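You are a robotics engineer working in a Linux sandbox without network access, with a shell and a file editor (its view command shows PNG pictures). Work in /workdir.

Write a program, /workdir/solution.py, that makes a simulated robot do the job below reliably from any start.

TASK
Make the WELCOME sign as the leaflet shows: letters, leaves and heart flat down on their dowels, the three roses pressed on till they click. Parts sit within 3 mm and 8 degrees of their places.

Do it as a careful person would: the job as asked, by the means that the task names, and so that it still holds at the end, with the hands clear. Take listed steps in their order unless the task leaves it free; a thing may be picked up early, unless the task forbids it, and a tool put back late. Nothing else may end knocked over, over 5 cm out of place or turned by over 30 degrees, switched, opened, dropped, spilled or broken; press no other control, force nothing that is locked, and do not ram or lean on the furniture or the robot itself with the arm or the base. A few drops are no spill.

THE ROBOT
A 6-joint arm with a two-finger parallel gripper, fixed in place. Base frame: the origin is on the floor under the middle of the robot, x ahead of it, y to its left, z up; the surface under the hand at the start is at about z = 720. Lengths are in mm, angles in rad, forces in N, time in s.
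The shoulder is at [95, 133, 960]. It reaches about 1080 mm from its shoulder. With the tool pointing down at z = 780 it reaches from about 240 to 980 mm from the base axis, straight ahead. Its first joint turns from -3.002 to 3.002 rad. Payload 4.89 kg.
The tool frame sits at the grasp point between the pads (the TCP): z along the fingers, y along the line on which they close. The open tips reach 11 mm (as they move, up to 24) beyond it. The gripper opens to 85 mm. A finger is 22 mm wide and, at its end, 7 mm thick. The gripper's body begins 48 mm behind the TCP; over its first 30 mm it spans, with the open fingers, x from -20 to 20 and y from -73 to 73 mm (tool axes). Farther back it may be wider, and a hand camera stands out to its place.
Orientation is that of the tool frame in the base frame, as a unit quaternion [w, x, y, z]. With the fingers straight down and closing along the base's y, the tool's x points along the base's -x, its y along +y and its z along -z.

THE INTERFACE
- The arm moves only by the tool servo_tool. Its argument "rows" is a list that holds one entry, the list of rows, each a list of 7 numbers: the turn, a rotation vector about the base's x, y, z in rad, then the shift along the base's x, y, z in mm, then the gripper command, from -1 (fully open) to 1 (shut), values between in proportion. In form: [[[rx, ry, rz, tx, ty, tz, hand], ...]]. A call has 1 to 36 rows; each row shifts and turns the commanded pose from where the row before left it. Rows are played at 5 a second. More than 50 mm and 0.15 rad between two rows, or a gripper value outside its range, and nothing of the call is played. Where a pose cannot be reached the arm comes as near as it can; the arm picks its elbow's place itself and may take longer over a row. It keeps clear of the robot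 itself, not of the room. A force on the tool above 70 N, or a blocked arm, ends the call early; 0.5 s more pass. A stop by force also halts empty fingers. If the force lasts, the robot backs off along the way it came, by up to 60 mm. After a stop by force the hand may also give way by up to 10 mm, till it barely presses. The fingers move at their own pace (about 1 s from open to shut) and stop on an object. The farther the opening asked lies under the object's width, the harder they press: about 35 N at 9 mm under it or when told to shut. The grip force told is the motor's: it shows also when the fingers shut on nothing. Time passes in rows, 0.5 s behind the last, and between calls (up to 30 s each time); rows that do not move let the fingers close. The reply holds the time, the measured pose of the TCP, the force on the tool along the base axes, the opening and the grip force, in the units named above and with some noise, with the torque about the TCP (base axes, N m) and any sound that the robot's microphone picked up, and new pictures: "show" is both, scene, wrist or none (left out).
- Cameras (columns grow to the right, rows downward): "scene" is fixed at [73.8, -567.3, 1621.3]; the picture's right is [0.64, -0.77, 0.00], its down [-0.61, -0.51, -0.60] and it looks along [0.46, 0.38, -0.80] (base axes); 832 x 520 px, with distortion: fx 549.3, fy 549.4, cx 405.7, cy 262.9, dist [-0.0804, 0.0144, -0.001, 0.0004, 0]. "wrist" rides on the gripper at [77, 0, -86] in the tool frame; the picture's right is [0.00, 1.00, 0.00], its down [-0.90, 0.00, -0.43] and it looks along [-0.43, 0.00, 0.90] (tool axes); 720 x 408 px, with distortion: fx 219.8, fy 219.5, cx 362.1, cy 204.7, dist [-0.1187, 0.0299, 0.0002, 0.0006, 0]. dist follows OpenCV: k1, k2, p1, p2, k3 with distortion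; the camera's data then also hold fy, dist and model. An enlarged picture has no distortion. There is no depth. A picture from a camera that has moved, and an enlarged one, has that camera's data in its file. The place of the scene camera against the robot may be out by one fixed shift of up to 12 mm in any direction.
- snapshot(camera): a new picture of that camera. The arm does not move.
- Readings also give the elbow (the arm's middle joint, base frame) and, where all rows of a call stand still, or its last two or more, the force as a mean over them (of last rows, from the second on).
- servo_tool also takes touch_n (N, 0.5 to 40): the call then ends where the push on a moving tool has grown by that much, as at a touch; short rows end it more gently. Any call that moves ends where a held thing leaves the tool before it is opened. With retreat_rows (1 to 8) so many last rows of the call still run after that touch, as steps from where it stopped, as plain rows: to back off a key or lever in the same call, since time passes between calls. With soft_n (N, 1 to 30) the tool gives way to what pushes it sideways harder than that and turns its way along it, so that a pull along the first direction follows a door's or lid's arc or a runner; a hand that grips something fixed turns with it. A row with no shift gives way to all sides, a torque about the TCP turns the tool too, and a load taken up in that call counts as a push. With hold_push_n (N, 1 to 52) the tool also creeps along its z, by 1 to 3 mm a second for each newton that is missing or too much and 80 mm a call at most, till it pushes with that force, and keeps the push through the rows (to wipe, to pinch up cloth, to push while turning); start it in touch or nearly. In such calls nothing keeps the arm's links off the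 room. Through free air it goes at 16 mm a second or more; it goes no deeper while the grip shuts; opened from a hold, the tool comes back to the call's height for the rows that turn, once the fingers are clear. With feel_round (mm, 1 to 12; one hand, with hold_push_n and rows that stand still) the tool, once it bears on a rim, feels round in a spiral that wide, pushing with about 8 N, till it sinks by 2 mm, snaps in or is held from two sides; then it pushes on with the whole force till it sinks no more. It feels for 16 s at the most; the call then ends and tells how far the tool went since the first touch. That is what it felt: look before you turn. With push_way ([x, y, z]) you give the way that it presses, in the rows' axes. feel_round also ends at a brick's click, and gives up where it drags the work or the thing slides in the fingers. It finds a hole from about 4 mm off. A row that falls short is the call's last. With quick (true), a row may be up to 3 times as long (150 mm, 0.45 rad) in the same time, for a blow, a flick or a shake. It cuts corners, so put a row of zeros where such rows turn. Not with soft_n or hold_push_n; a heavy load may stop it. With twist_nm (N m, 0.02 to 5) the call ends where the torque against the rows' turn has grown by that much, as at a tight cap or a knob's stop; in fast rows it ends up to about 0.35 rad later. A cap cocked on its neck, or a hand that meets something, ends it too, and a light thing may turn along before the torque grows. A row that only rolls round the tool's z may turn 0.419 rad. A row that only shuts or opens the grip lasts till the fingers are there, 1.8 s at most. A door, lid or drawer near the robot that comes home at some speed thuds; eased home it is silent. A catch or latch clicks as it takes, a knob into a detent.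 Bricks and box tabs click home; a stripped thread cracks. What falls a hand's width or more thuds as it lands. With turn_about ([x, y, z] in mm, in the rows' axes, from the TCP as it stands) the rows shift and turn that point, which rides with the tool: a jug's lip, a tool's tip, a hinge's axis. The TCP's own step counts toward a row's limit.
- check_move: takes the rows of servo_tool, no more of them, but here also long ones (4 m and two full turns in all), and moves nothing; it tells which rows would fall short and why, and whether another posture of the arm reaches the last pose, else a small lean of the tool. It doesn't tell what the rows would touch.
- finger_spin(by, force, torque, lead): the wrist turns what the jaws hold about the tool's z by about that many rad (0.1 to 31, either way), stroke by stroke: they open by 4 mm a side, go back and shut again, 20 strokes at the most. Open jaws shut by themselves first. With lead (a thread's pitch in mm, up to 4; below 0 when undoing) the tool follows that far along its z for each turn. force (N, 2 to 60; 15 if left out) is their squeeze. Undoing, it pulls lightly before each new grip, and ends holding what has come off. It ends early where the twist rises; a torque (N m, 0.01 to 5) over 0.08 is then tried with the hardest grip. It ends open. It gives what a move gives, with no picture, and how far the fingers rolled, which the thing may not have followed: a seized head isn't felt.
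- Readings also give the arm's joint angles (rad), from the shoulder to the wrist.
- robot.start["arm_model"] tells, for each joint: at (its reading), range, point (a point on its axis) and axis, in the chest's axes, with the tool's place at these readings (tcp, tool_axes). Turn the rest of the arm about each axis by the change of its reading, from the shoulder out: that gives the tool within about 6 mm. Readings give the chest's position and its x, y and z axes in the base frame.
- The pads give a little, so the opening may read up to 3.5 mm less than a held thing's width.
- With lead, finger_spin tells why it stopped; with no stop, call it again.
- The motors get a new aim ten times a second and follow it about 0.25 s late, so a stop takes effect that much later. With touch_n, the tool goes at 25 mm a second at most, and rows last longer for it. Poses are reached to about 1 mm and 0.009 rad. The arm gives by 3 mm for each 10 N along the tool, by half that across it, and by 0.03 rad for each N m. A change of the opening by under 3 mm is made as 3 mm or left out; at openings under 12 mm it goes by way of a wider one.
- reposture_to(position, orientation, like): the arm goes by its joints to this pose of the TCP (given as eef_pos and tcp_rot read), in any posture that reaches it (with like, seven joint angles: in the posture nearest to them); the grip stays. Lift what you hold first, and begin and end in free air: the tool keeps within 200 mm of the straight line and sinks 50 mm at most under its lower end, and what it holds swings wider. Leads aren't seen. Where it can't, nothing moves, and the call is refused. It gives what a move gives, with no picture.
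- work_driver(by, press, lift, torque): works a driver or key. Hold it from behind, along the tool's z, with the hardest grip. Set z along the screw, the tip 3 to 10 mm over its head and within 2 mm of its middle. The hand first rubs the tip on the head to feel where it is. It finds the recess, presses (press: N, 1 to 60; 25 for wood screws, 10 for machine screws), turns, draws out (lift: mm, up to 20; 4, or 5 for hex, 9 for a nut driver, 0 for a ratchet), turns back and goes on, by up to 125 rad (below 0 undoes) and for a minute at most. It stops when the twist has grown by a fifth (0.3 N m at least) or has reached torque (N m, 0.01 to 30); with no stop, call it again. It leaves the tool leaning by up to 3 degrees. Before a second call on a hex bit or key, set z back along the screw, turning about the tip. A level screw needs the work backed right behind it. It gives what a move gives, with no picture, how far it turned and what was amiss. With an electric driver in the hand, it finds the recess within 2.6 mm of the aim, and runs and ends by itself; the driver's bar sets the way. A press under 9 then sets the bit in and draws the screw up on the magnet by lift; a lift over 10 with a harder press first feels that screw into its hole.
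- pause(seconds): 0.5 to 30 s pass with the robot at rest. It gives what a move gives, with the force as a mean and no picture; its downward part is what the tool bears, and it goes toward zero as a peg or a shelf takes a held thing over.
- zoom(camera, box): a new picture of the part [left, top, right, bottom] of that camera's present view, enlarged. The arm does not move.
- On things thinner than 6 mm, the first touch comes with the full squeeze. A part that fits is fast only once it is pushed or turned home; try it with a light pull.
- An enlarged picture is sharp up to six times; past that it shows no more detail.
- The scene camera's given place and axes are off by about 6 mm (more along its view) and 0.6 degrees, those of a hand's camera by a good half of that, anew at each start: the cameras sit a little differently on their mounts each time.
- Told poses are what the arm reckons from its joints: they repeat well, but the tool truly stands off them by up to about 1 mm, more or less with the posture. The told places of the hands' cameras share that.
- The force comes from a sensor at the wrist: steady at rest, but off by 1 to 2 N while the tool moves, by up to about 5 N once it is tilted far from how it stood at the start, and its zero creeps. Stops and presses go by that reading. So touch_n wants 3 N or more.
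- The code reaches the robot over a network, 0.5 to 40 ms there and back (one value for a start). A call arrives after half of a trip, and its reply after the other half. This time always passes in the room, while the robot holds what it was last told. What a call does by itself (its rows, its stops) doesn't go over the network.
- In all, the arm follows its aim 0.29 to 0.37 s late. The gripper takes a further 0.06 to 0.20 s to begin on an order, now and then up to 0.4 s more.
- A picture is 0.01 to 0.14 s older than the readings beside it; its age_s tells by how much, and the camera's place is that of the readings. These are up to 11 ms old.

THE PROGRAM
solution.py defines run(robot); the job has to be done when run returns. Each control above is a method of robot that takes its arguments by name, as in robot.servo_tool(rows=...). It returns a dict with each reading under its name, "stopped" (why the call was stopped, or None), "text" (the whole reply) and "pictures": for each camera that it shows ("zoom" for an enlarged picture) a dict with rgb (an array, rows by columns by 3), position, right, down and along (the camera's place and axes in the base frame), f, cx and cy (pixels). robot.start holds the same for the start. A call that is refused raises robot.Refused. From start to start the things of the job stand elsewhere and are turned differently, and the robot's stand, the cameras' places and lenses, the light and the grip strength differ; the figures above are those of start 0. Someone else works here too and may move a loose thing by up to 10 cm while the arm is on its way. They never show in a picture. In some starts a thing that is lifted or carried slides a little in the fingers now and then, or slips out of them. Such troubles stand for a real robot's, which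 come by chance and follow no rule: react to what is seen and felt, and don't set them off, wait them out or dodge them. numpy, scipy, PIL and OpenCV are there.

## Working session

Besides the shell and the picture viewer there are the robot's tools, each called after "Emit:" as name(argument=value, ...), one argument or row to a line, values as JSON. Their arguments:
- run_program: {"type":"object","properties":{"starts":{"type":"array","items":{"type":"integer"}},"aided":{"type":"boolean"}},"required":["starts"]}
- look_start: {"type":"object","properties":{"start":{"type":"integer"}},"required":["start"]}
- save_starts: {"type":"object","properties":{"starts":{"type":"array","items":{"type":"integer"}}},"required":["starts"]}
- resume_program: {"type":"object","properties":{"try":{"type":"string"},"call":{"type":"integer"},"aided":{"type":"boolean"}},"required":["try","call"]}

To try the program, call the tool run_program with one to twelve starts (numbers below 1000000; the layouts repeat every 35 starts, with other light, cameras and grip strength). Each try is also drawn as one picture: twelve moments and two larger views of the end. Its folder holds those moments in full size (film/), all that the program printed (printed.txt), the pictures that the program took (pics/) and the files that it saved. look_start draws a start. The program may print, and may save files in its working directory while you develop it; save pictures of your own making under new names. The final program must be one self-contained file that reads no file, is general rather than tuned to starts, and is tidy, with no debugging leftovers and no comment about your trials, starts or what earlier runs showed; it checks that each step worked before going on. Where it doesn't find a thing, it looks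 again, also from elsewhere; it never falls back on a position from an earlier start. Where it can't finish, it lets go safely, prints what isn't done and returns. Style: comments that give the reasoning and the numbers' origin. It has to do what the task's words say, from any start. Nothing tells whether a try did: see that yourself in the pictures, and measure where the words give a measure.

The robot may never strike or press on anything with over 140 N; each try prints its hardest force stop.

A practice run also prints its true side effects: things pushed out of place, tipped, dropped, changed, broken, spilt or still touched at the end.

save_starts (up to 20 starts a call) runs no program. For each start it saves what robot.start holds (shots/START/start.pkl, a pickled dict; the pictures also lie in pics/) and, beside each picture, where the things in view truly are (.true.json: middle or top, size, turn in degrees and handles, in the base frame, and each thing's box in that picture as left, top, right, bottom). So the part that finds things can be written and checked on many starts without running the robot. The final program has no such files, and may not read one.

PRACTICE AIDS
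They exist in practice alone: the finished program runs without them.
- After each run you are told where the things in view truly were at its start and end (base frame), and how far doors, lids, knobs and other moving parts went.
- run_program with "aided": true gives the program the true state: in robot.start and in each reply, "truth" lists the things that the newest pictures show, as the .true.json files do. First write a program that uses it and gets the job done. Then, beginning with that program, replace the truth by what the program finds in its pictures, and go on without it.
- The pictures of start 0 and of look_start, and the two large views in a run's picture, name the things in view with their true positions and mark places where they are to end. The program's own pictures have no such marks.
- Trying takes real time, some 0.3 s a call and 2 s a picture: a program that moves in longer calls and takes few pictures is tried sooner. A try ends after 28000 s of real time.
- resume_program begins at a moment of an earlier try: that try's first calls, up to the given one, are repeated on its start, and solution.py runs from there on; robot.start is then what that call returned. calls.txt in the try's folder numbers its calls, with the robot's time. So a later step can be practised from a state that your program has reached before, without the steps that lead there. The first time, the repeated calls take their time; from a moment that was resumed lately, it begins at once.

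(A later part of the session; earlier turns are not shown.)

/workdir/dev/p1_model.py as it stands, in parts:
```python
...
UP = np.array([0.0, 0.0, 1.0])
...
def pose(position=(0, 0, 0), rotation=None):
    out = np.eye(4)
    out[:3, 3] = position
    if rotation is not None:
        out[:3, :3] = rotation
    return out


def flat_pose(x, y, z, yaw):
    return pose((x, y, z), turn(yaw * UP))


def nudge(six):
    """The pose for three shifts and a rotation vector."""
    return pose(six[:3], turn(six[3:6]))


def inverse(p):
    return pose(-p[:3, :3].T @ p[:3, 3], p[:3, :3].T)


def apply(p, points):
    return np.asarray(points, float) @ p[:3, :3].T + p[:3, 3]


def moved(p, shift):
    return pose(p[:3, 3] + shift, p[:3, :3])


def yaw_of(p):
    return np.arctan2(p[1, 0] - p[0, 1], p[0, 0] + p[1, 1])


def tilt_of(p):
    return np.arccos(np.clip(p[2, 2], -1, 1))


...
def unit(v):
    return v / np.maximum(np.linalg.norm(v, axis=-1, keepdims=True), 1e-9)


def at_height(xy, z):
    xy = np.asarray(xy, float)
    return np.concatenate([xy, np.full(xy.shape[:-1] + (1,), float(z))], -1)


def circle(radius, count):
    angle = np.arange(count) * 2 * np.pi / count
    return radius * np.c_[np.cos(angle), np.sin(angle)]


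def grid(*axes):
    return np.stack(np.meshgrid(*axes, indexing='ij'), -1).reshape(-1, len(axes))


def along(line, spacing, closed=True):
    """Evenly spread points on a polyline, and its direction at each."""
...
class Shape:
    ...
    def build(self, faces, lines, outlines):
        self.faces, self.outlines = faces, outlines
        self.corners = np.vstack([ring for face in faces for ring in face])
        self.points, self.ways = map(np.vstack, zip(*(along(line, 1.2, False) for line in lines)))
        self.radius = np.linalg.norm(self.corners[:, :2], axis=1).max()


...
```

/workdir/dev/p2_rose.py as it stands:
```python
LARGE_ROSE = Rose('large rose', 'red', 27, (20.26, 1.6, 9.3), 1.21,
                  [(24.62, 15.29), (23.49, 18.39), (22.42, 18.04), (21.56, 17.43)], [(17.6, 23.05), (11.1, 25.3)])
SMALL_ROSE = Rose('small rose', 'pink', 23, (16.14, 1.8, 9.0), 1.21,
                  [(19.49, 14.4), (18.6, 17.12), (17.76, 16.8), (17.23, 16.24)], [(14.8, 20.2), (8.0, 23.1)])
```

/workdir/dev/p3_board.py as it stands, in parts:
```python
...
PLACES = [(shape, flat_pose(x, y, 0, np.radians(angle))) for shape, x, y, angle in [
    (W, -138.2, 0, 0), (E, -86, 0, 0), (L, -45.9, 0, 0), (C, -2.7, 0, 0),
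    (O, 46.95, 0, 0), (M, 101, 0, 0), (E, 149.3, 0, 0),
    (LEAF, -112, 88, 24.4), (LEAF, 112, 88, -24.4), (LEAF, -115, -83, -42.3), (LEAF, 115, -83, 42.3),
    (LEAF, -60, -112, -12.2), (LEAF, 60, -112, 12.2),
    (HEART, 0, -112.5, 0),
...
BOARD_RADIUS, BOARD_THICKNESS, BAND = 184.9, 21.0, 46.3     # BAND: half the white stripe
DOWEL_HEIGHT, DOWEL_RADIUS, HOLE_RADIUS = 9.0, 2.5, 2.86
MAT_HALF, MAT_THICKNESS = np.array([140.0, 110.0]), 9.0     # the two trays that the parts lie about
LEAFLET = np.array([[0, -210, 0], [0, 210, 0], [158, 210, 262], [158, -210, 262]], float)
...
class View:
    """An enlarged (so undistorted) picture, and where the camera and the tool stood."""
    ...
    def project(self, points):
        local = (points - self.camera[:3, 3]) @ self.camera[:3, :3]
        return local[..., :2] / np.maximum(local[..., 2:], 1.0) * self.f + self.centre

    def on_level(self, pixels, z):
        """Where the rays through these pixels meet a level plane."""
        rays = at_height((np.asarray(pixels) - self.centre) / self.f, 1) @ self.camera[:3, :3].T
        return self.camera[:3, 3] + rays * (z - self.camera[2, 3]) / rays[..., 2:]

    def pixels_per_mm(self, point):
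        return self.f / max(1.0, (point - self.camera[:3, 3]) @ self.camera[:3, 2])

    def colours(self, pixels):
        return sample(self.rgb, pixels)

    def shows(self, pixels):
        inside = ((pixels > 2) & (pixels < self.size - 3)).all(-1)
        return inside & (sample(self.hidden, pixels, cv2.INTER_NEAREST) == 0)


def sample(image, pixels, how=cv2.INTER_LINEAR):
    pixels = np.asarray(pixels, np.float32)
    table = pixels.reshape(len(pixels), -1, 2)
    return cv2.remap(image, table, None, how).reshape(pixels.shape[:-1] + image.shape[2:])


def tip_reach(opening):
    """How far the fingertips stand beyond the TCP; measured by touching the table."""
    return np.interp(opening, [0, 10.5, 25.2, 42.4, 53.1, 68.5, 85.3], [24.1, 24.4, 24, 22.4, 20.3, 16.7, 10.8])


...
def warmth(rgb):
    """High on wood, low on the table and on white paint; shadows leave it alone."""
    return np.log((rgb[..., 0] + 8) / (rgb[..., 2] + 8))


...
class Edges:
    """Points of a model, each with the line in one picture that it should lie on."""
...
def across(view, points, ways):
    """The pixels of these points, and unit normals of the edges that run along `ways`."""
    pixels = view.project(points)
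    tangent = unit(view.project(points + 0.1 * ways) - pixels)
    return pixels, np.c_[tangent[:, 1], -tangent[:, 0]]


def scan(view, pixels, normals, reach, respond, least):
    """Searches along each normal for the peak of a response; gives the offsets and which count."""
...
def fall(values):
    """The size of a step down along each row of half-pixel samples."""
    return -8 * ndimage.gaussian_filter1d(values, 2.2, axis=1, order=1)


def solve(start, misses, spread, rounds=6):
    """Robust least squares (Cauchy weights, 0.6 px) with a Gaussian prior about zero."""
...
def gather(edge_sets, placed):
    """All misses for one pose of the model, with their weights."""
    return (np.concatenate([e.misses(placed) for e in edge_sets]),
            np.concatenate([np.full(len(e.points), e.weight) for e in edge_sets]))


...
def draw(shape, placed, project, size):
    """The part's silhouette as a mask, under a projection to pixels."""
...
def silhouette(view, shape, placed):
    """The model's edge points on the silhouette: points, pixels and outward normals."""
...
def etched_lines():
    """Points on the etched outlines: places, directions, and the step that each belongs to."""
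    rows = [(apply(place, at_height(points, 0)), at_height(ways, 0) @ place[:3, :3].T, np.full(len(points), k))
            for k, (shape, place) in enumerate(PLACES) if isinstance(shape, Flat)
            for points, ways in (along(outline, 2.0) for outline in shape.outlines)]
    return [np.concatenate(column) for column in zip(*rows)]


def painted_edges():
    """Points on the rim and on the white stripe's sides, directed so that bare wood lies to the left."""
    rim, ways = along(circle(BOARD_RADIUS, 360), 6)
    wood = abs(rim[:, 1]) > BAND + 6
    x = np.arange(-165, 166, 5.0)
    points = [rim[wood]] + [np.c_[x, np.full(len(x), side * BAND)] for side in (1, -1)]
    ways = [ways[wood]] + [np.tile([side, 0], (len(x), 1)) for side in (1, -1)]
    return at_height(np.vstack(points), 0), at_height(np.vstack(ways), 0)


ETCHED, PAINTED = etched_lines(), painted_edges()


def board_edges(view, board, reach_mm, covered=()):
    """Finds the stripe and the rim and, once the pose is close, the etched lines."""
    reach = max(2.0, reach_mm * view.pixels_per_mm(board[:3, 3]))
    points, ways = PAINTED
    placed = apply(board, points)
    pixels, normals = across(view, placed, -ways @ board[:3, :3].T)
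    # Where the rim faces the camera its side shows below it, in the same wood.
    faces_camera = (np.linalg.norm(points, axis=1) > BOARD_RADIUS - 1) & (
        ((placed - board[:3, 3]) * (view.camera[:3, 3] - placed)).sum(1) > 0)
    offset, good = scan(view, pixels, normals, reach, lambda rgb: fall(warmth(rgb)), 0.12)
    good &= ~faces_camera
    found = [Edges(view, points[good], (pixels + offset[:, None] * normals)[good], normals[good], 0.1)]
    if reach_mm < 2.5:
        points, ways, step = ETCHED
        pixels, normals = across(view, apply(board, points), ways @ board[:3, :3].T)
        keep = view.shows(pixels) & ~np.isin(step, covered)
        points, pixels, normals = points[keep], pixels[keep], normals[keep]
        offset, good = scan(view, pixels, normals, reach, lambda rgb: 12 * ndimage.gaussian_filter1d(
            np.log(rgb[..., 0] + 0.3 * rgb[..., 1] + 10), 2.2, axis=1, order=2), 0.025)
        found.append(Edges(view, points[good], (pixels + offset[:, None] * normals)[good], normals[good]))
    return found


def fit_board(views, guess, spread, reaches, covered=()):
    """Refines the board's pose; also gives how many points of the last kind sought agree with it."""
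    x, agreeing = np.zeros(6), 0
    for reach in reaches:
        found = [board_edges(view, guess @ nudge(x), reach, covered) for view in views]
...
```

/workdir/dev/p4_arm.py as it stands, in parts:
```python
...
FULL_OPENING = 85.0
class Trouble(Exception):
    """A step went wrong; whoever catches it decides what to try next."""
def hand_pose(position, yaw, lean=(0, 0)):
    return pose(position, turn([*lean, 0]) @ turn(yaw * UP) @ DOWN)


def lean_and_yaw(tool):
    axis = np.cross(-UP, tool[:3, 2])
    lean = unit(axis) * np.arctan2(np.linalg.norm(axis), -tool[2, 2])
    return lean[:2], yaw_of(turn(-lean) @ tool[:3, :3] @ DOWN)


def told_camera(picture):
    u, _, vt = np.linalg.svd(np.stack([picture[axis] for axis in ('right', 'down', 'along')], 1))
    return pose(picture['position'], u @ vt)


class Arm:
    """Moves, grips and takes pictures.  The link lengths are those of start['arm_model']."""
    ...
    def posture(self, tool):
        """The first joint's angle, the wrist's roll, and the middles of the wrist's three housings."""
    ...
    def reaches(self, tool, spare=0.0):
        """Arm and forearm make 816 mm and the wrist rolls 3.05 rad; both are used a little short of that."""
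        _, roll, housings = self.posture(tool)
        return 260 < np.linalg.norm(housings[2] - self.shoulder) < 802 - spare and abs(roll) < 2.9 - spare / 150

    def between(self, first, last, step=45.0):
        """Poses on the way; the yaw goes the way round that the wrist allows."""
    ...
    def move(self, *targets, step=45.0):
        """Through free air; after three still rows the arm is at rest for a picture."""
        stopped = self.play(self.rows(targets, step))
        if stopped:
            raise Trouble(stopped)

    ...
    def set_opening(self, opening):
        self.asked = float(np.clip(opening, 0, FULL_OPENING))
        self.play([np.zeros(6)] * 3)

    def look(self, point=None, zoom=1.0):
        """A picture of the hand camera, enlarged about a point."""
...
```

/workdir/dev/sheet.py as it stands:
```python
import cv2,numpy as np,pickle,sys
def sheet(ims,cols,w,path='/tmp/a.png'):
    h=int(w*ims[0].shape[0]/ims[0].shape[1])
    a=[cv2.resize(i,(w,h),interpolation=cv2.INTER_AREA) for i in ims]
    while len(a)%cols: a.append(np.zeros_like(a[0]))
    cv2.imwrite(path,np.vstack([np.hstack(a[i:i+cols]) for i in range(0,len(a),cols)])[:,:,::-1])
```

View /tmp/a.png

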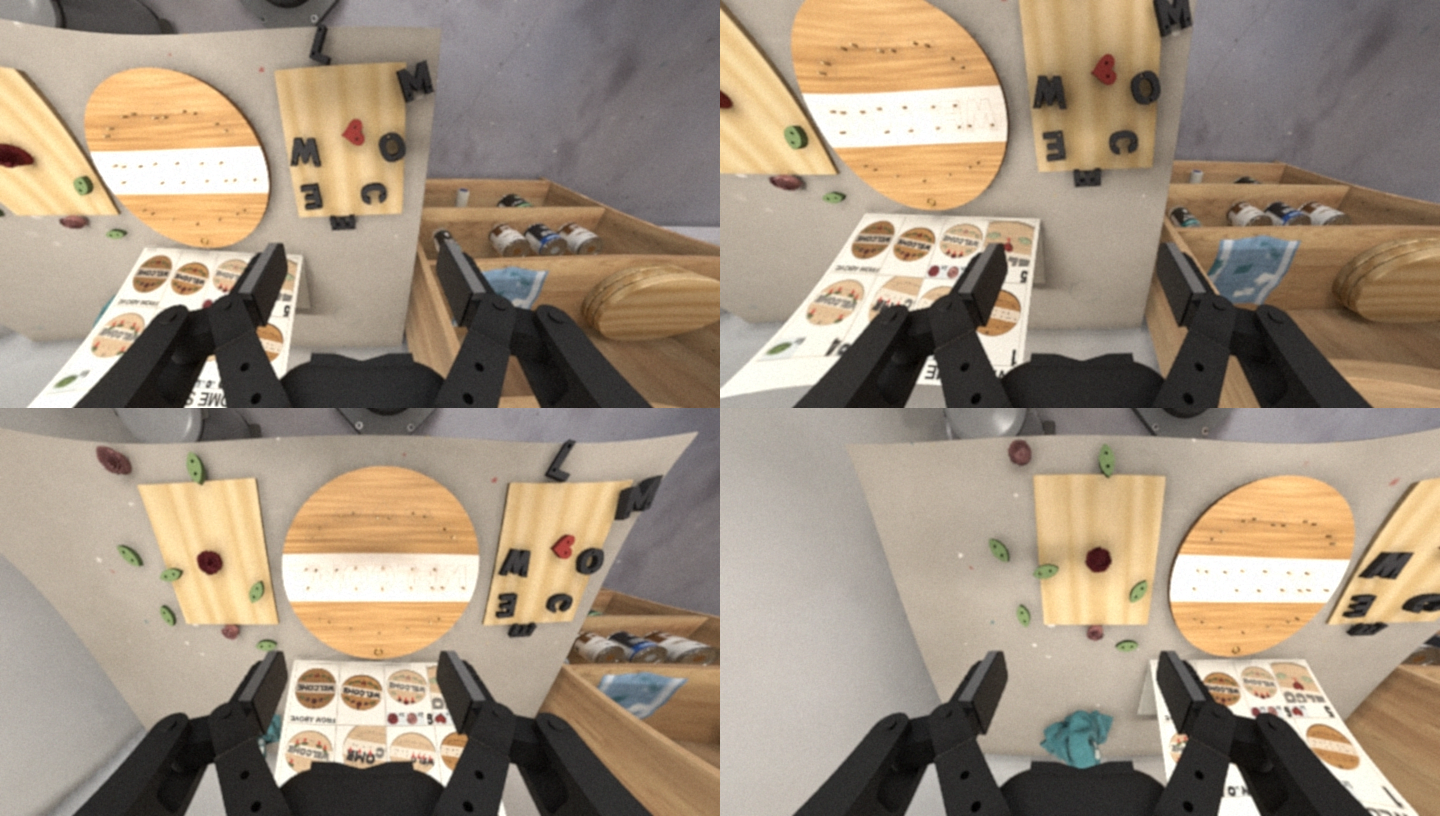

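```bash
cd /workdir/dev; python3 - <<'E'
s=open('p3_board.py').read()
i=s.index("def painted_edges():")
s=s[:i]+'''def painted_edges():
    """Points on the rim and on the white stripe's sides, with bare wood to the left of their way."""
    rim, ways = along(circle(BOARD_RADIUS, 360), 6)
    wood = abs(rim[:, 1]) > BAND + 6
    x = np.arange(-165, 166, 5.0)
    points = [rim[wood]] + [np.c_[x, np.full(len(x), side * BAND)] for side in (1, -1)]
    ways = [ways[wood]] + [np.tile([side, 0], (len(x), 1)) for side in (1, -1)]
    return at_height(np.vstack(points), 0), at_height(np.vstack(ways), 0), np.arange(wood.sum() + 2 * len(x)) < wood.sum()


ETCHED, PAINTED = etched_lines(), painted_edges()
MAT = np.array([(-1, -1), (1, -1), (1, 1), (-1, 1)]) * MAT_HALF


def wood_edges(view, placed, reach_mm, points, ways, outer):
    """Finds where a level wooden face ends."""
    reach = max(2.0, reach_mm * view.pixels_per_mm(placed[:3, 3]))
    where, ways = apply(placed, points), ways @ placed[:3, :3].T
    pixels, normals = across(view, where, -ways)
    offset, good = scan(view, pixels, normals, reach, lambda rgb: fall(warmth(rgb)), 0.07)
    # Where an outer edge faces the camera, the side shows below it in the same wood.
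    good &= ~(outer & ((np.cross(ways, UP) * (view.camera[:3, 3] - where)).sum(1) > 0))
    return Edges(view, points[good], (pixels + offset[:, None] * normals)[good], normals[good], 0.1)


def mat_edges(view, mat, reach_mm):
    points, ways = along(MAT, 6)
    return [wood_edges(view, mat, reach_mm, at_height(points, 0), at_height(ways, 0), True)]


def board_edges(view, board, reach_mm, covered=()):
    """Finds the stripe and the rim and, once the pose is close, the etched lines."""
    found = [wood_edges(view, board, reach_mm, *PAINTED)]
    if reach_mm < 2.5:
        reach = max(2.0, reach_mm * view.pixels_per_mm(board[:3, 3]))
        points, ways, step = ETCHED
        pixels, normals = across(view, apply(board, points), ways @ board[:3, :3].T)
        keep = view.shows(pixels) & ~np.isin(step, covered)
        points, pixels, normals = points[keep], pixels[keep], normals[keep]
        offset, good = scan(view, pixels, normals, reach, lambda rgb: 12 * ndimage.gaussian_filter1d(
            np.log(rgb[..., 0] + 0.3 * rgb[..., 1] + 10), 2.2, axis=1, order=2), 0.025)
        found.append(Edges(view, points[good], (pixels + offset[:, None] * normals)[good], normals[good]))
    return found


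def fit_face(views, find_edges, guess, spread, reaches):
    """Refines the pose of the board or a mat; also gives the summed weight of the edge points that agree."""
    x, support = np.zeros(6), 0.0
    for reach in reaches:
        edge_sets = [edges for view in views for edges in find_edges(view, guess @ nudge(x), reach)]
        if sum(len(edges.points) for edges in edge_sets) < 20:
            return guess, 0.0
        x = solve(x, lambda x: gather(edge_sets, guess @ nudge(x)), spread, 4)
        misses, weight = gather(edge_sets, guess @ nudge(x))
        support = weight[abs(misses) < 0.8].sum()
    return guess @ nudge(x), support


def fit_mount(views, board, mount):
    """Finds the camera's true place on the hand together with the board's pose.

    The task gives the camera's told place as good to 3 or 4 mm and 0.006 rad.
    """
    def misses(x):
        for view in views:
            view.camera = view.tool @ mount @ nudge(x[6:])
        return gather(edge_sets, board @ nudge(x[:6]))

    x, edge_sets = np.zeros(12), []
    for reach in (12, 6, 3, 2, 1.2, 0.8):
        edge_sets = [edges for view in views for edges in board_edges(view, board @ nudge(x[:6]), reach)]
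        x = solve(x, misses, [20, 20, 20, 0.01, 0.01, 0.1, 4, 4, 4, 0.01, 0.01, 0.01], 4)
        left, weight = misses(x)
    return board @ nudge(x[:6]), mount @ nudge(x[6:]), weight[abs(left) < 0.8].sum()
'''
open('p3_board.py','w').write(s)
E
cat > p5_scene.py <<'E'


# ----------------------------------------------------- the table from above

class Chart:
    """A level grid about a point: rows run along x, columns along y."""

    def __init__(self, centre, half, cell):
        self.cell, self.corner = cell, np.asarray(centre[:2]) - half
        self.shape = tuple(np.int32(2 * np.array(half) / cell) + 1)
        self.xy = self.corner + cell * np.stack(np.indices(self.shape), -1)

    def pixels(self, points):
        return ((points[..., :2] - self.corner) / self.cell)[..., ::-1]

    def inside(self, outline):
        mask = np.zeros(self.shape, np.uint8)
        return cv2.fillPoly(mask, [np.int32(self.pixels(outline) * 16)], 1, shift=4) > 0

    def photo(self, view, z, measure):
        """A colour measure on the plane at height z, less its median; NaN where the picture shows nothing."""
        pixels = view.project(at_height(self.xy, z))
        values = np.where(view.shows(pixels), measure(view.colours(pixels)), np.nan)
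        return values - np.nanmedian(values)

    def signs(self, views, z, measure, full):
        """From -1 where the measure is at its median to 1 where it is `full` above; 0 where unseen."""
        photos = np.array([2 * (self.photo(view, z, measure) / full).clip(0, 1) - 1 for view in views])
        return np.nansum(photos, 0) / np.maximum(1, np.isfinite(photos).sum(0))

    def match(self, signs, pattern, radius, yaws):
        """Where a pattern (a function of x and y, giving 1, -1 or 0) fits best: score, x, y and yaw."""
        count = int(radius / self.cell)
        x, y = self.cell * (np.indices((2 * count + 1,) * 2) - count)
        found = []
        for yaw in yaws:
            kernel = pattern(x * np.cos(yaw) + y * np.sin(yaw), y * np.cos(yaw) - x * np.sin(yaw))
            kernel = (kernel > 0) / (kernel > 0).sum() - (kernel < 0) / (kernel < 0).sum()
            score = cv2.filter2D(np.float32(signs), -1, kernel / 2, borderType=cv2.BORDER_CONSTANT)
            best = np.unravel_index(score.argmax(), score.shape)
            found.append((score[best], *self.xy[best], yaw))
        return max(found)


def board_pattern(x, y):
    r = np.hypot(x, y)
    return np.where((r < BOARD_RADIUS) & (abs(y) > BAND), 1, -1) * (r < BOARD_RADIUS + 24)


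def mat_pattern(x, y):
    beyond = np.maximum(abs(x) - MAT_HALF[0], abs(y) - MAT_HALF[1])
    return np.where(beyond < 0, 1, -1) * (abs(beyond) < 24)


def leaflet_pattern(x, y):
    """The white margin along the leaflet's foot, against the table before and beside it."""
    paper = (x > 0) & (abs(y) < LEAFLET[1, 1])
    return np.where(paper, 1, -1) * ((abs(x) < 13) & (abs(y) < LEAFLET[1, 1] + 40))


def hand_points(opening):
    """Points on the hand's underside and flanks, in the tool frame."""
    half, tip = opening / 2, tip_reach(opening)
    finger = np.vstack([grid(np.linspace(-11, 11, 7), half + np.array([0, 3.5, 7]), [tip]),
                        grid([-11, 0, 11], [half, half + 8], [tip - 8, tip - 16]),
                        grid([-14, 0, 14], [half + 12, half + 22], [tip - 27]),
                        grid([-20, 0, 20], [half + 27], [tip - 37])])
    body = grid([-20, 20], np.linspace(-73, 73, 9), [-48, -78])
    camera_and_brackets = grid([-75, -40, 55, 85, 115], [-40, 0, 40], [-75, -135])
    return np.vstack([finger, finger * [1, -1, 1], body, camera_and_brackets, at_height(circle(50, 8), -180)])


HOUSING = np.vstack([at_height(circle(62, 8), -25), -62 * UP])     # the underside of a wrist joint


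class Part:
    """A loose part, and where it was last seen."""

    def __init__(self, shape, placed):
        self.shape, self.pose = shape, placed

    @property
    def middle(self):
        return apply(self.pose, UP * self.shape.height / 2)


class Scene:
    """What is known of the table, and how high things stand on it."""

    def __init__(self, board):
        self.board, self.table = board, board[2, 3] - BOARD_THICKNESS
        self.chart = Chart(board[:3, 3], [560, 820], 2.0)
        self.mats, self.leaflet, self.loose, self.done = [], None, [], set()
        self.strange = np.zeros(self.chart.shape, bool)
        self.rebuild()

    def place(self, step):
        return self.board @ PLACES[step][1]

    def height_at(self, heights, points):
        return sample(heights, self.chart.pixels(points).clip(0, np.array(self.chart.shape[::-1]) - 1),
                      cv2.INTER_NEAREST)

    def read_table(self, views):
        """Finds the mats, the leaflet and whatever else stands about, in wide pictures."""
        chart = Chart(self.board[:3, 3], [560, 820], 4.0)
        known = chart.inside(apply(self.board, at_height(circle(BOARD_RADIUS + 10, 40), 0)))
        signs = chart.signs(views, self.table, lambda rgb: np.log(rgb[..., 2] + 8), 0.2) * ~known
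        score, x, y, yaw = chart.match(signs, leaflet_pattern, 260, np.radians(np.arange(-40, 41, 2)))
        self.leaflet = flat_pose(x, y, self.table, yaw) if score > 0.3 else None
        signs, self.mats = chart.signs(views, self.table + MAT_THICKNESS, warmth, 0.2), []
        for _ in range(2):
            score, x, y, yaw = chart.match(np.where(known, -1, signs), mat_pattern, 215, np.radians(np.arange(0, 180, 4)))
            if score > 0.4:
                mat, _ = fit_face(views, mat_edges, flat_pose(x, y, self.table + MAT_THICKNESS, yaw),
                                  [10, 10, 0.01, 1e-4, 1e-4, 0.1], (10, 5, 3))
                self.mats.append(mat)
                known |= chart.inside(apply(mat, at_height(MAT * 1.1, 0)))
        # A tall thing hides its own footprint from everywhere.  So what is coloured in all
        # pictures, larger than a part, and neither board nor mat, is kept clear of.
        plain = np.zeros(chart.shape, bool)
        coloured = np.zeros(chart.shape, bool)
        for view in views:
            tint = abs(chart.photo(view, self.table, warmth))
            if self.leaflet is not None:
                tint[chart.inside(view.on_level(view.project(apply(self.leaflet, LEAFLET)), self.table))] = np.nan
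            plain |= tint < 0.18
            coloured |= tint > 0.18
        strange = ndimage.binary_propagation(ndimage.binary_opening(coloured & ~plain & ~known, np.ones((16, 16))),
                                             mask=coloured & ~plain & ~known)
        self.strange = cv2.resize(np.uint8(strange), self.chart.shape[::-1], interpolation=cv2.INTER_NEAREST) > 0
        self.rebuild()

    def rebuild(self):
        """The ground that parts can lie on, and the tall things with a tight and a roomy margin."""
        chart = self.chart
        self.ground = np.full(chart.shape, self.table, np.float32)
        for mat in self.mats:
            self.ground[chart.inside(apply(mat, at_height(MAT, 0)))] = mat[2, 3]
        self.ground[chart.inside(apply(self.board, at_height(circle(BOARD_RADIUS, 60), 0)))] = self.board[2, 3]
        tall = np.float32(self.table + 600 * self.strange)
        if self.leaflet is not None:
            x, y, _ = np.moveaxis(apply(inverse(self.leaflet), at_height(chart.xy, 0)), -1, 0)
            depth, half, top = LEAFLET[2]
            under = (x > 0) & (x < depth + 40) & (abs(y) < half)
            tall = np.maximum(tall, np.float32(self.table + under * np.minimum(x * top / depth + 5, top)))
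        self.tall = [widened(tall, margin / chart.cell) for margin in (12, 36)]

    def stamp(self, heights, shape, placed):
        rows, columns = np.nonzero(draw(shape, placed, self.chart.pixels, self.chart.shape[::-1]))
        top = apply(placed, shape.corners)[:, 2].max()
        if tilt_of(placed) < 0.8 and isinstance(shape, Flat):
            face = apply(placed, UP * shape.height)
            top = np.minimum(top, face[2] - (self.chart.xy[rows, columns] - face[:2]) @ placed[:2, 2] / placed[2, 2])
        heights[rows, columns] = np.maximum(heights[rows, columns], top)

    def obstacles(self, without=None):
        """Height maps of all but one part, with a tight and with a roomy margin."""
        heights = self.ground.copy()
        for part in self.loose:
            if part is not without:
                self.stamp(heights, part.shape, part.pose)
        for step, (shape, _) in enumerate(PLACES):
            if step in self.done:
                self.stamp(heights, shape, self.place(step))
            for hole in shape.holes:
                dowel = self.chart.inside(apply(self.place(step), at_height(hole + circle(DOWEL_RADIUS, 8), 0)))
                heights[dowel] = np.maximum(heights[dowel], self.board[2, 3] + DOWEL_HEIGHT)
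        return [np.maximum(widened(heights, cells), tall) for cells, tall in zip((1, 3), self.tall)]


def widened(heights, cells):
    return cv2.dilate(heights, cv2.getStructuringElement(cv2.MORPH_ELLIPSE, (2 * int(cells) + 1,) * 2))
E
cat > p7_job.py <<'E'


# ------------------------------------------------------------------ the job

LINE_OF_SIGHT = unit(np.array([-0.14, 0, 1]))       # in the tool frame: passes the open fingers


class Job:
    def __init__(self, robot):
        self.arm, self.scene = Arm(robot), None

    # ---- getting about

    def crowding(self, tool, maps, points, gap):
        """How deep the hand would be in the tight and in the roomy map, were it `gap` lower."""
        housings = self.arm.posture(tool)[2]
        points = np.vstack([apply(tool, points), (housings[:, None] + HOUSING).reshape(-1, 3)])
        return [max(0.0, (self.scene.height_at(heights, points) - points[:, 2]).max() + gap) for heights in maps]

    def travel(self, goal, load=np.zeros((0, 3)), without=None):
        """Goes up, across and down by the lowest free way: a part that slips then has not far to fall."""
        arm, start = self.arm, self.arm.tool
        maps, points = self.scene.obstacles(without), np.vstack([hand_points(arm.opening), load])
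        hub = self.scene.board[:3, 3] - [90, 0, 0]
        lowest = min(start[2, 3], goal[2, 3])
        best = (np.inf, None)
        for detour, rise in itertools.product(range(3), (0, 12, 25, 45, 70, 110, 170, 250)):
            stops = [start, *([], [pose(hub, start[:3, :3])], [pose(hub, goal[:3, :3])])[detour], goal]
            stops = [moved(stop, UP * max(0, lowest + rise - stop[2, 3])) for stop in stops]
            cost = rise + 120 * (detour > 0)
            if cost >= best[0]:
                continue
            way = [tool for a, b in zip(stops, stops[1:]) for tool in arm.between(a, b, 15)][:-1]
            tight, roomy = np.max([self.crowding(tool, maps, points, 10) for tool in way] + [(0, 0)], 0)
            cost += 40 * tight + 8 * min(roomy, 20) + 3000 * (not all(map(arm.reaches, way + stops[:1] + stops[-1:])))
            if cost < best[0]:
                best = cost, stops
        stops = [start] + best[1] + [goal]
        arm.move(*[b for a, b in zip(stops, stops[1:]) if not np.allclose(a, b)] or [goal])

    def sighting(self, point, distance, yaw, lean=(0, 0)):
        """The tool pose that has this point in clear view at this distance."""
        rotation = hand_pose(point, yaw, lean)[:3, :3]
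        return pose(point - rotation @ (self.arm.mount[:3, 3] + distance * LINE_OF_SIGHT), rotation)

    def vantage(self, point, distance, yaw=None):
        """A free pose within reach to look at a point from, as upright and as near to this yaw as can be."""
        yaw = lean_and_yaw(self.arm.tool)[1] if yaw is None else yaw
        maps, points = self.scene.obstacles(), hand_points(FULL_OPENING)
        leans = np.vstack([[0, 0], circle(0.17, 8), circle(0.34, 8), circle(0.5, 8), circle(0.65, 8)])
        options = sorted((np.linalg.norm(lean) + 0.12 * abs(swing), swing, *lean)
                         for lean in leans for swing in np.radians(np.arange(-180, 180, 30)))
        for _, swing, *lean in options:
            tool = self.sighting(point, distance, yaw + swing, lean)
            if self.arm.reaches(tool, 12) and not any(self.crowding(tool, maps, points, 20)):
                return tool
        raise Trouble('no free place to look from')

    # ---- getting to know the table

    def spot_board(self):
        """Looks for the round board with its stripe from high above the near half of the table."""
        arm, level = self.arm, 720 + BOARD_THICKNESS        # the task tells the table's height roughly
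        arm.set_opening(FULL_OPENING)
        arm.move(moved(arm.tool, UP * max(0, 1040 - arm.tool[2, 3])))
        for x, y in ((560, -80), (480, -330), (480, 170)):
            arm.move(hand_pose((x, y, 1040), 0, (0, -0.15)))
            view, chart = arm.look(), Chart((x + 100, y), [400, 500], 5.0)
            score, x, y, yaw = chart.match(chart.signs([view], level, warmth, 0.35), board_pattern, 215,
                                           np.radians(np.arange(0, 180, 5)))
            if score > 0.55:
                return fit_face([view], board_edges, flat_pose(x, y, level, yaw), [15, 15, 8, 0.01, 0.01, 0.1], (15, 8, 4))[0]
        raise Trouble('the board is nowhere to be seen')

    def calibrate(self, rough):
        """Turned and leaning views of the board tell the camera's error apart from the board's place."""
        arm, close, wide = self.arm, [], []
        for yaw, lean in ((0, (0, -0.35)), (1.4, (0, -0.1)), (0, (0.35, -0.1)), (0, (-0.35, -0.1)), (-1.6, (0, -0.1))):
            arm.move(self.sighting(rough[:3, 3] - [30, 0, 0], 290, yaw, lean))
            close.append(arm.look(rough[:3, 3] - [30, 0, 0], 2))
            wide.append(arm.look())
        # The stripe leaves open which side is up; only the right choice meets the etched outlines.
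        fits = []
        for half_turn in (0, np.pi):
            for view in close:
                view.camera = view.tool @ arm.told_mount
            fits.append(fit_mount(close, rough @ flat_pose(0, 0, 0, half_turn), arm.told_mount))
        board, arm.mount, support = max(fits, key=lambda fit: fit[2])
        print('calibration', [f[2] for f in fits], board[:3, 3].round(2), np.degrees(yaw_of(board)), np.degrees(tilt_of(board)), (inverse(arm.told_mount) @ arm.mount)[:3, 3].round(2)) #DEV
        if support < 200:
            raise Trouble('the outlines on the board cannot be made out')
        for view in wide:
            view.camera = view.tool @ arm.mount
        self.scene, self.wide = Scene(flat_pose(*board[:3, 3], yaw_of(board))), wide
        self.scene.read_table(wide)
E
cat > x_collect.py <<'E'
def run(robot):
    job = Job(robot); DEV['job']=job
    job.calibrate(job.spot_board())
    sc=job.scene
    for x,y in ((-110,-370),(150,-370),(-110,350),(150,350)):
        p=at_height(sc.board[:2,3]+[x,y],sc.table)
        job.travel(job.vantage(p,330,0))
        job.arm.look(p,2); job.wide.append(job.arm.look()); sc.read_table(job.wide)
    print('mats',[(m[:2,3].round(1),np.degrees(yaw_of(m)).round(1)) for m in sc.mats],'leaflet',None if sc.leaflet is None else (sc.leaflet[:2,3],np.degrees(yaw_of(sc.leaflet))))
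E
cat > devwrap.py <<'E'


# ---- DEV
import pickle as _pk, time as _t, sys as _sys
DEV={'views':[],'n':0,'notes':[]}
class _Proxy:
    Refused=None
    def __init__(s,r): s._r=r; s.start=r.start; s.Refused=r.Refused
    def __getattr__(s,k):
        f=getattr(s._r,k)
        def g(**kw):
            DEV['n']+=1
            out=f(**kw)
            if out.get('stopped'): print('   [call %d stopped: %s]'%(DEV['n'],out['stopped'][:150]))
            if 'sound' in out.get('text','').lower() or 'click' in out.get('text','').lower() or 'thud' in out.get('text','').lower(): print('   [call %d heard: %s]'%(DEV['n'],[l for l in out['text'].split('\n') if any(w in l.lower() for w in('sound','click','thud'))]))
            return out
        return g
_view=Arm.view
def _logged(s,picture):
    v=_view(s,picture)
    f=_sys._getframe(2)
    DEV['views'].append(dict(n=DEV['n'],tool=v.tool,mount=s.mount,opening=v.opening,tag=f.f_code.co_name,f=picture['f'],cx=picture['cx'],cy=picture['cy']))
    v.n=DEV['n']
    return v
Arm.view=_logged
_run=run
def run(robot):
    t=_t.time()
    try: _run(_Proxy(robot))
    finally:
        j=DEV.get('job')
        _pk.dump(dict(views=DEV['views'],notes=DEV['notes'],mount=j and j.arm.mount,told=j and j.arm.told_mount,board=j and j.scene and j.scene.board,
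                      mats=j and j.scene and j.scene.mats, leaflet=j and j.scene and j.scene.leaflet),open('meta.pkl','wb'))
        print('real time',round(_t.time()-t),'cpu',round(_t.process_time()),'calls',DEV['n'],'pictures',len(DEV['views']),'clock',j and j.arm.reply.get('clock'))
E
cat > build.sh <<'E'
#!/bin/bash
# build.sh [extra file with run()]   -> dev build;   build.sh final -> clean build
cd /workdir/dev
P="p1_model.py p2_rose.py p3_board.py p4_arm.py p5_scene.py $(ls p6_*.py 2>/dev/null) p7_job.py $(ls p8_*.py 2>/dev/null)"
if [ "$1" = final ]; then cat $P | grep -v '#DEV' > ../solution.py; else cat $P $1 devwrap.py > ../solution.py; fi
python3 -m py_compile ../solution.py && rm -rf ../__pycache__
E
chmod +x build.sh; ./build.sh x_collect.py
cat > lib.py <<'E'
import pickle,sys,glob,json,os
src=''.join(open(f).read() for f in sorted(glob.glob('/workdir/dev/p[1-8]_*.py')))
open('/tmp/sol_all.py','w').write(src)
exec(compile(src,'/tmp/sol_all.py','exec'))
np.set_printoptions(precision=2,suppress=True,linewidth=160)
from sheet import sheet
class Run:
    def __init__(s,pat):
        s.dir=sorted(glob.glob('/workdir/runs/'+pat+'*'))[-1]; s.m=pickle.load(open(s.dir+'/meta.pkl','rb')); s.start=int(s.dir.split('start')[-1].split('_')[0])
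        s.meta={v['n']:v for v in s.m['views']}
    def view(s,n,mount=None):
        v=s.meta[n]; rgb=cv2.imread(s.dir+'/pics/%03d_zoom.png'%n)[:,:,::-1]
        V=View(dict(rgb=rgb,f=v['f'],cx=v['cx'],cy=v['cy']),v['tool']@(s.m['mount'] if mount is None else mount),v['tool'],v['opening']); V.n=n; V.raw=rgb; return V
    def tagged(s,tag): return [n for n,v in s.meta.items() if v['tag']==tag]
def overlay(v,shape=None,P=None,z=1,im=None):
    if im is None:
        im=cv2.resize(((v.rgb/255)**.7*255).astype(np.uint8),None,fx=z,fy=z)
        im[cv2.resize(v.hidden,None,fx=z,fy=z)>0,2]=120
    if shape is not None:
        pts,px,n=silhouette(v,shape,P)
        dots(im,px,(0,255,255),z)
    return im
def dots(im,px,col,z=1,r=14):
    for p in px:
        if abs(p).max()<5000: cv2.circle(im,tuple(np.int32(((p+.5)*z-.5)*16)),r,col,-1,cv2.LINE_AA,4)
def truth(start):
    out={}
    for f in glob.glob(f'/workdir/shots/{start}/pics/*.true.json'):
        for t in json.load(open(f))['things']: out[(t['name'],*t['centre'])]=t
    return list(out.values())
E
python3 - <<'E'
import sys; sys.path.insert(0,'/workdir/dev')
from lib import *
# polarity check on an old picture
L=pickle.load(open('/workdir/runs/003_start0/log.pkl','rb'))
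X0,Z0=pickle.load(open('/workdir/dev/cal0.pkl','rb'))
MOUNT=pose([76.85,0,-85.96],np.array([[-1.58e-03,-9.0234e-01,-4.3101e-01],[1,-1.74e-03,-3e-05],[-7.2e-04,-4.3101e-01,9.0235e-01]]))
def oldview(l): T=told_camera(l['pic']); return View(l['pic'],T@nudge(X0),T@inverse(MOUNT),85)
v=oldview(L[0]); B=flat_pose(640,-65,741,-np.pi/2)
print([len(e.points) for e in board_edges(v,B,8)], fit_face([v],board_edges,B,[15,15,8,.01,.01,.1],(8,4,2,1)))
E
```

```text
[187] (array([[  0.  ,   1.  ,  -0.  , 639.55],
       [ -1.  ,   0.  ,  -0.  , -63.96],
       [ -0.  ,   0.  ,   1.  , 740.61],
       [  0.  ,   0.  ,   0.  ,   1.  ]]), np.float64(1156.5))
```

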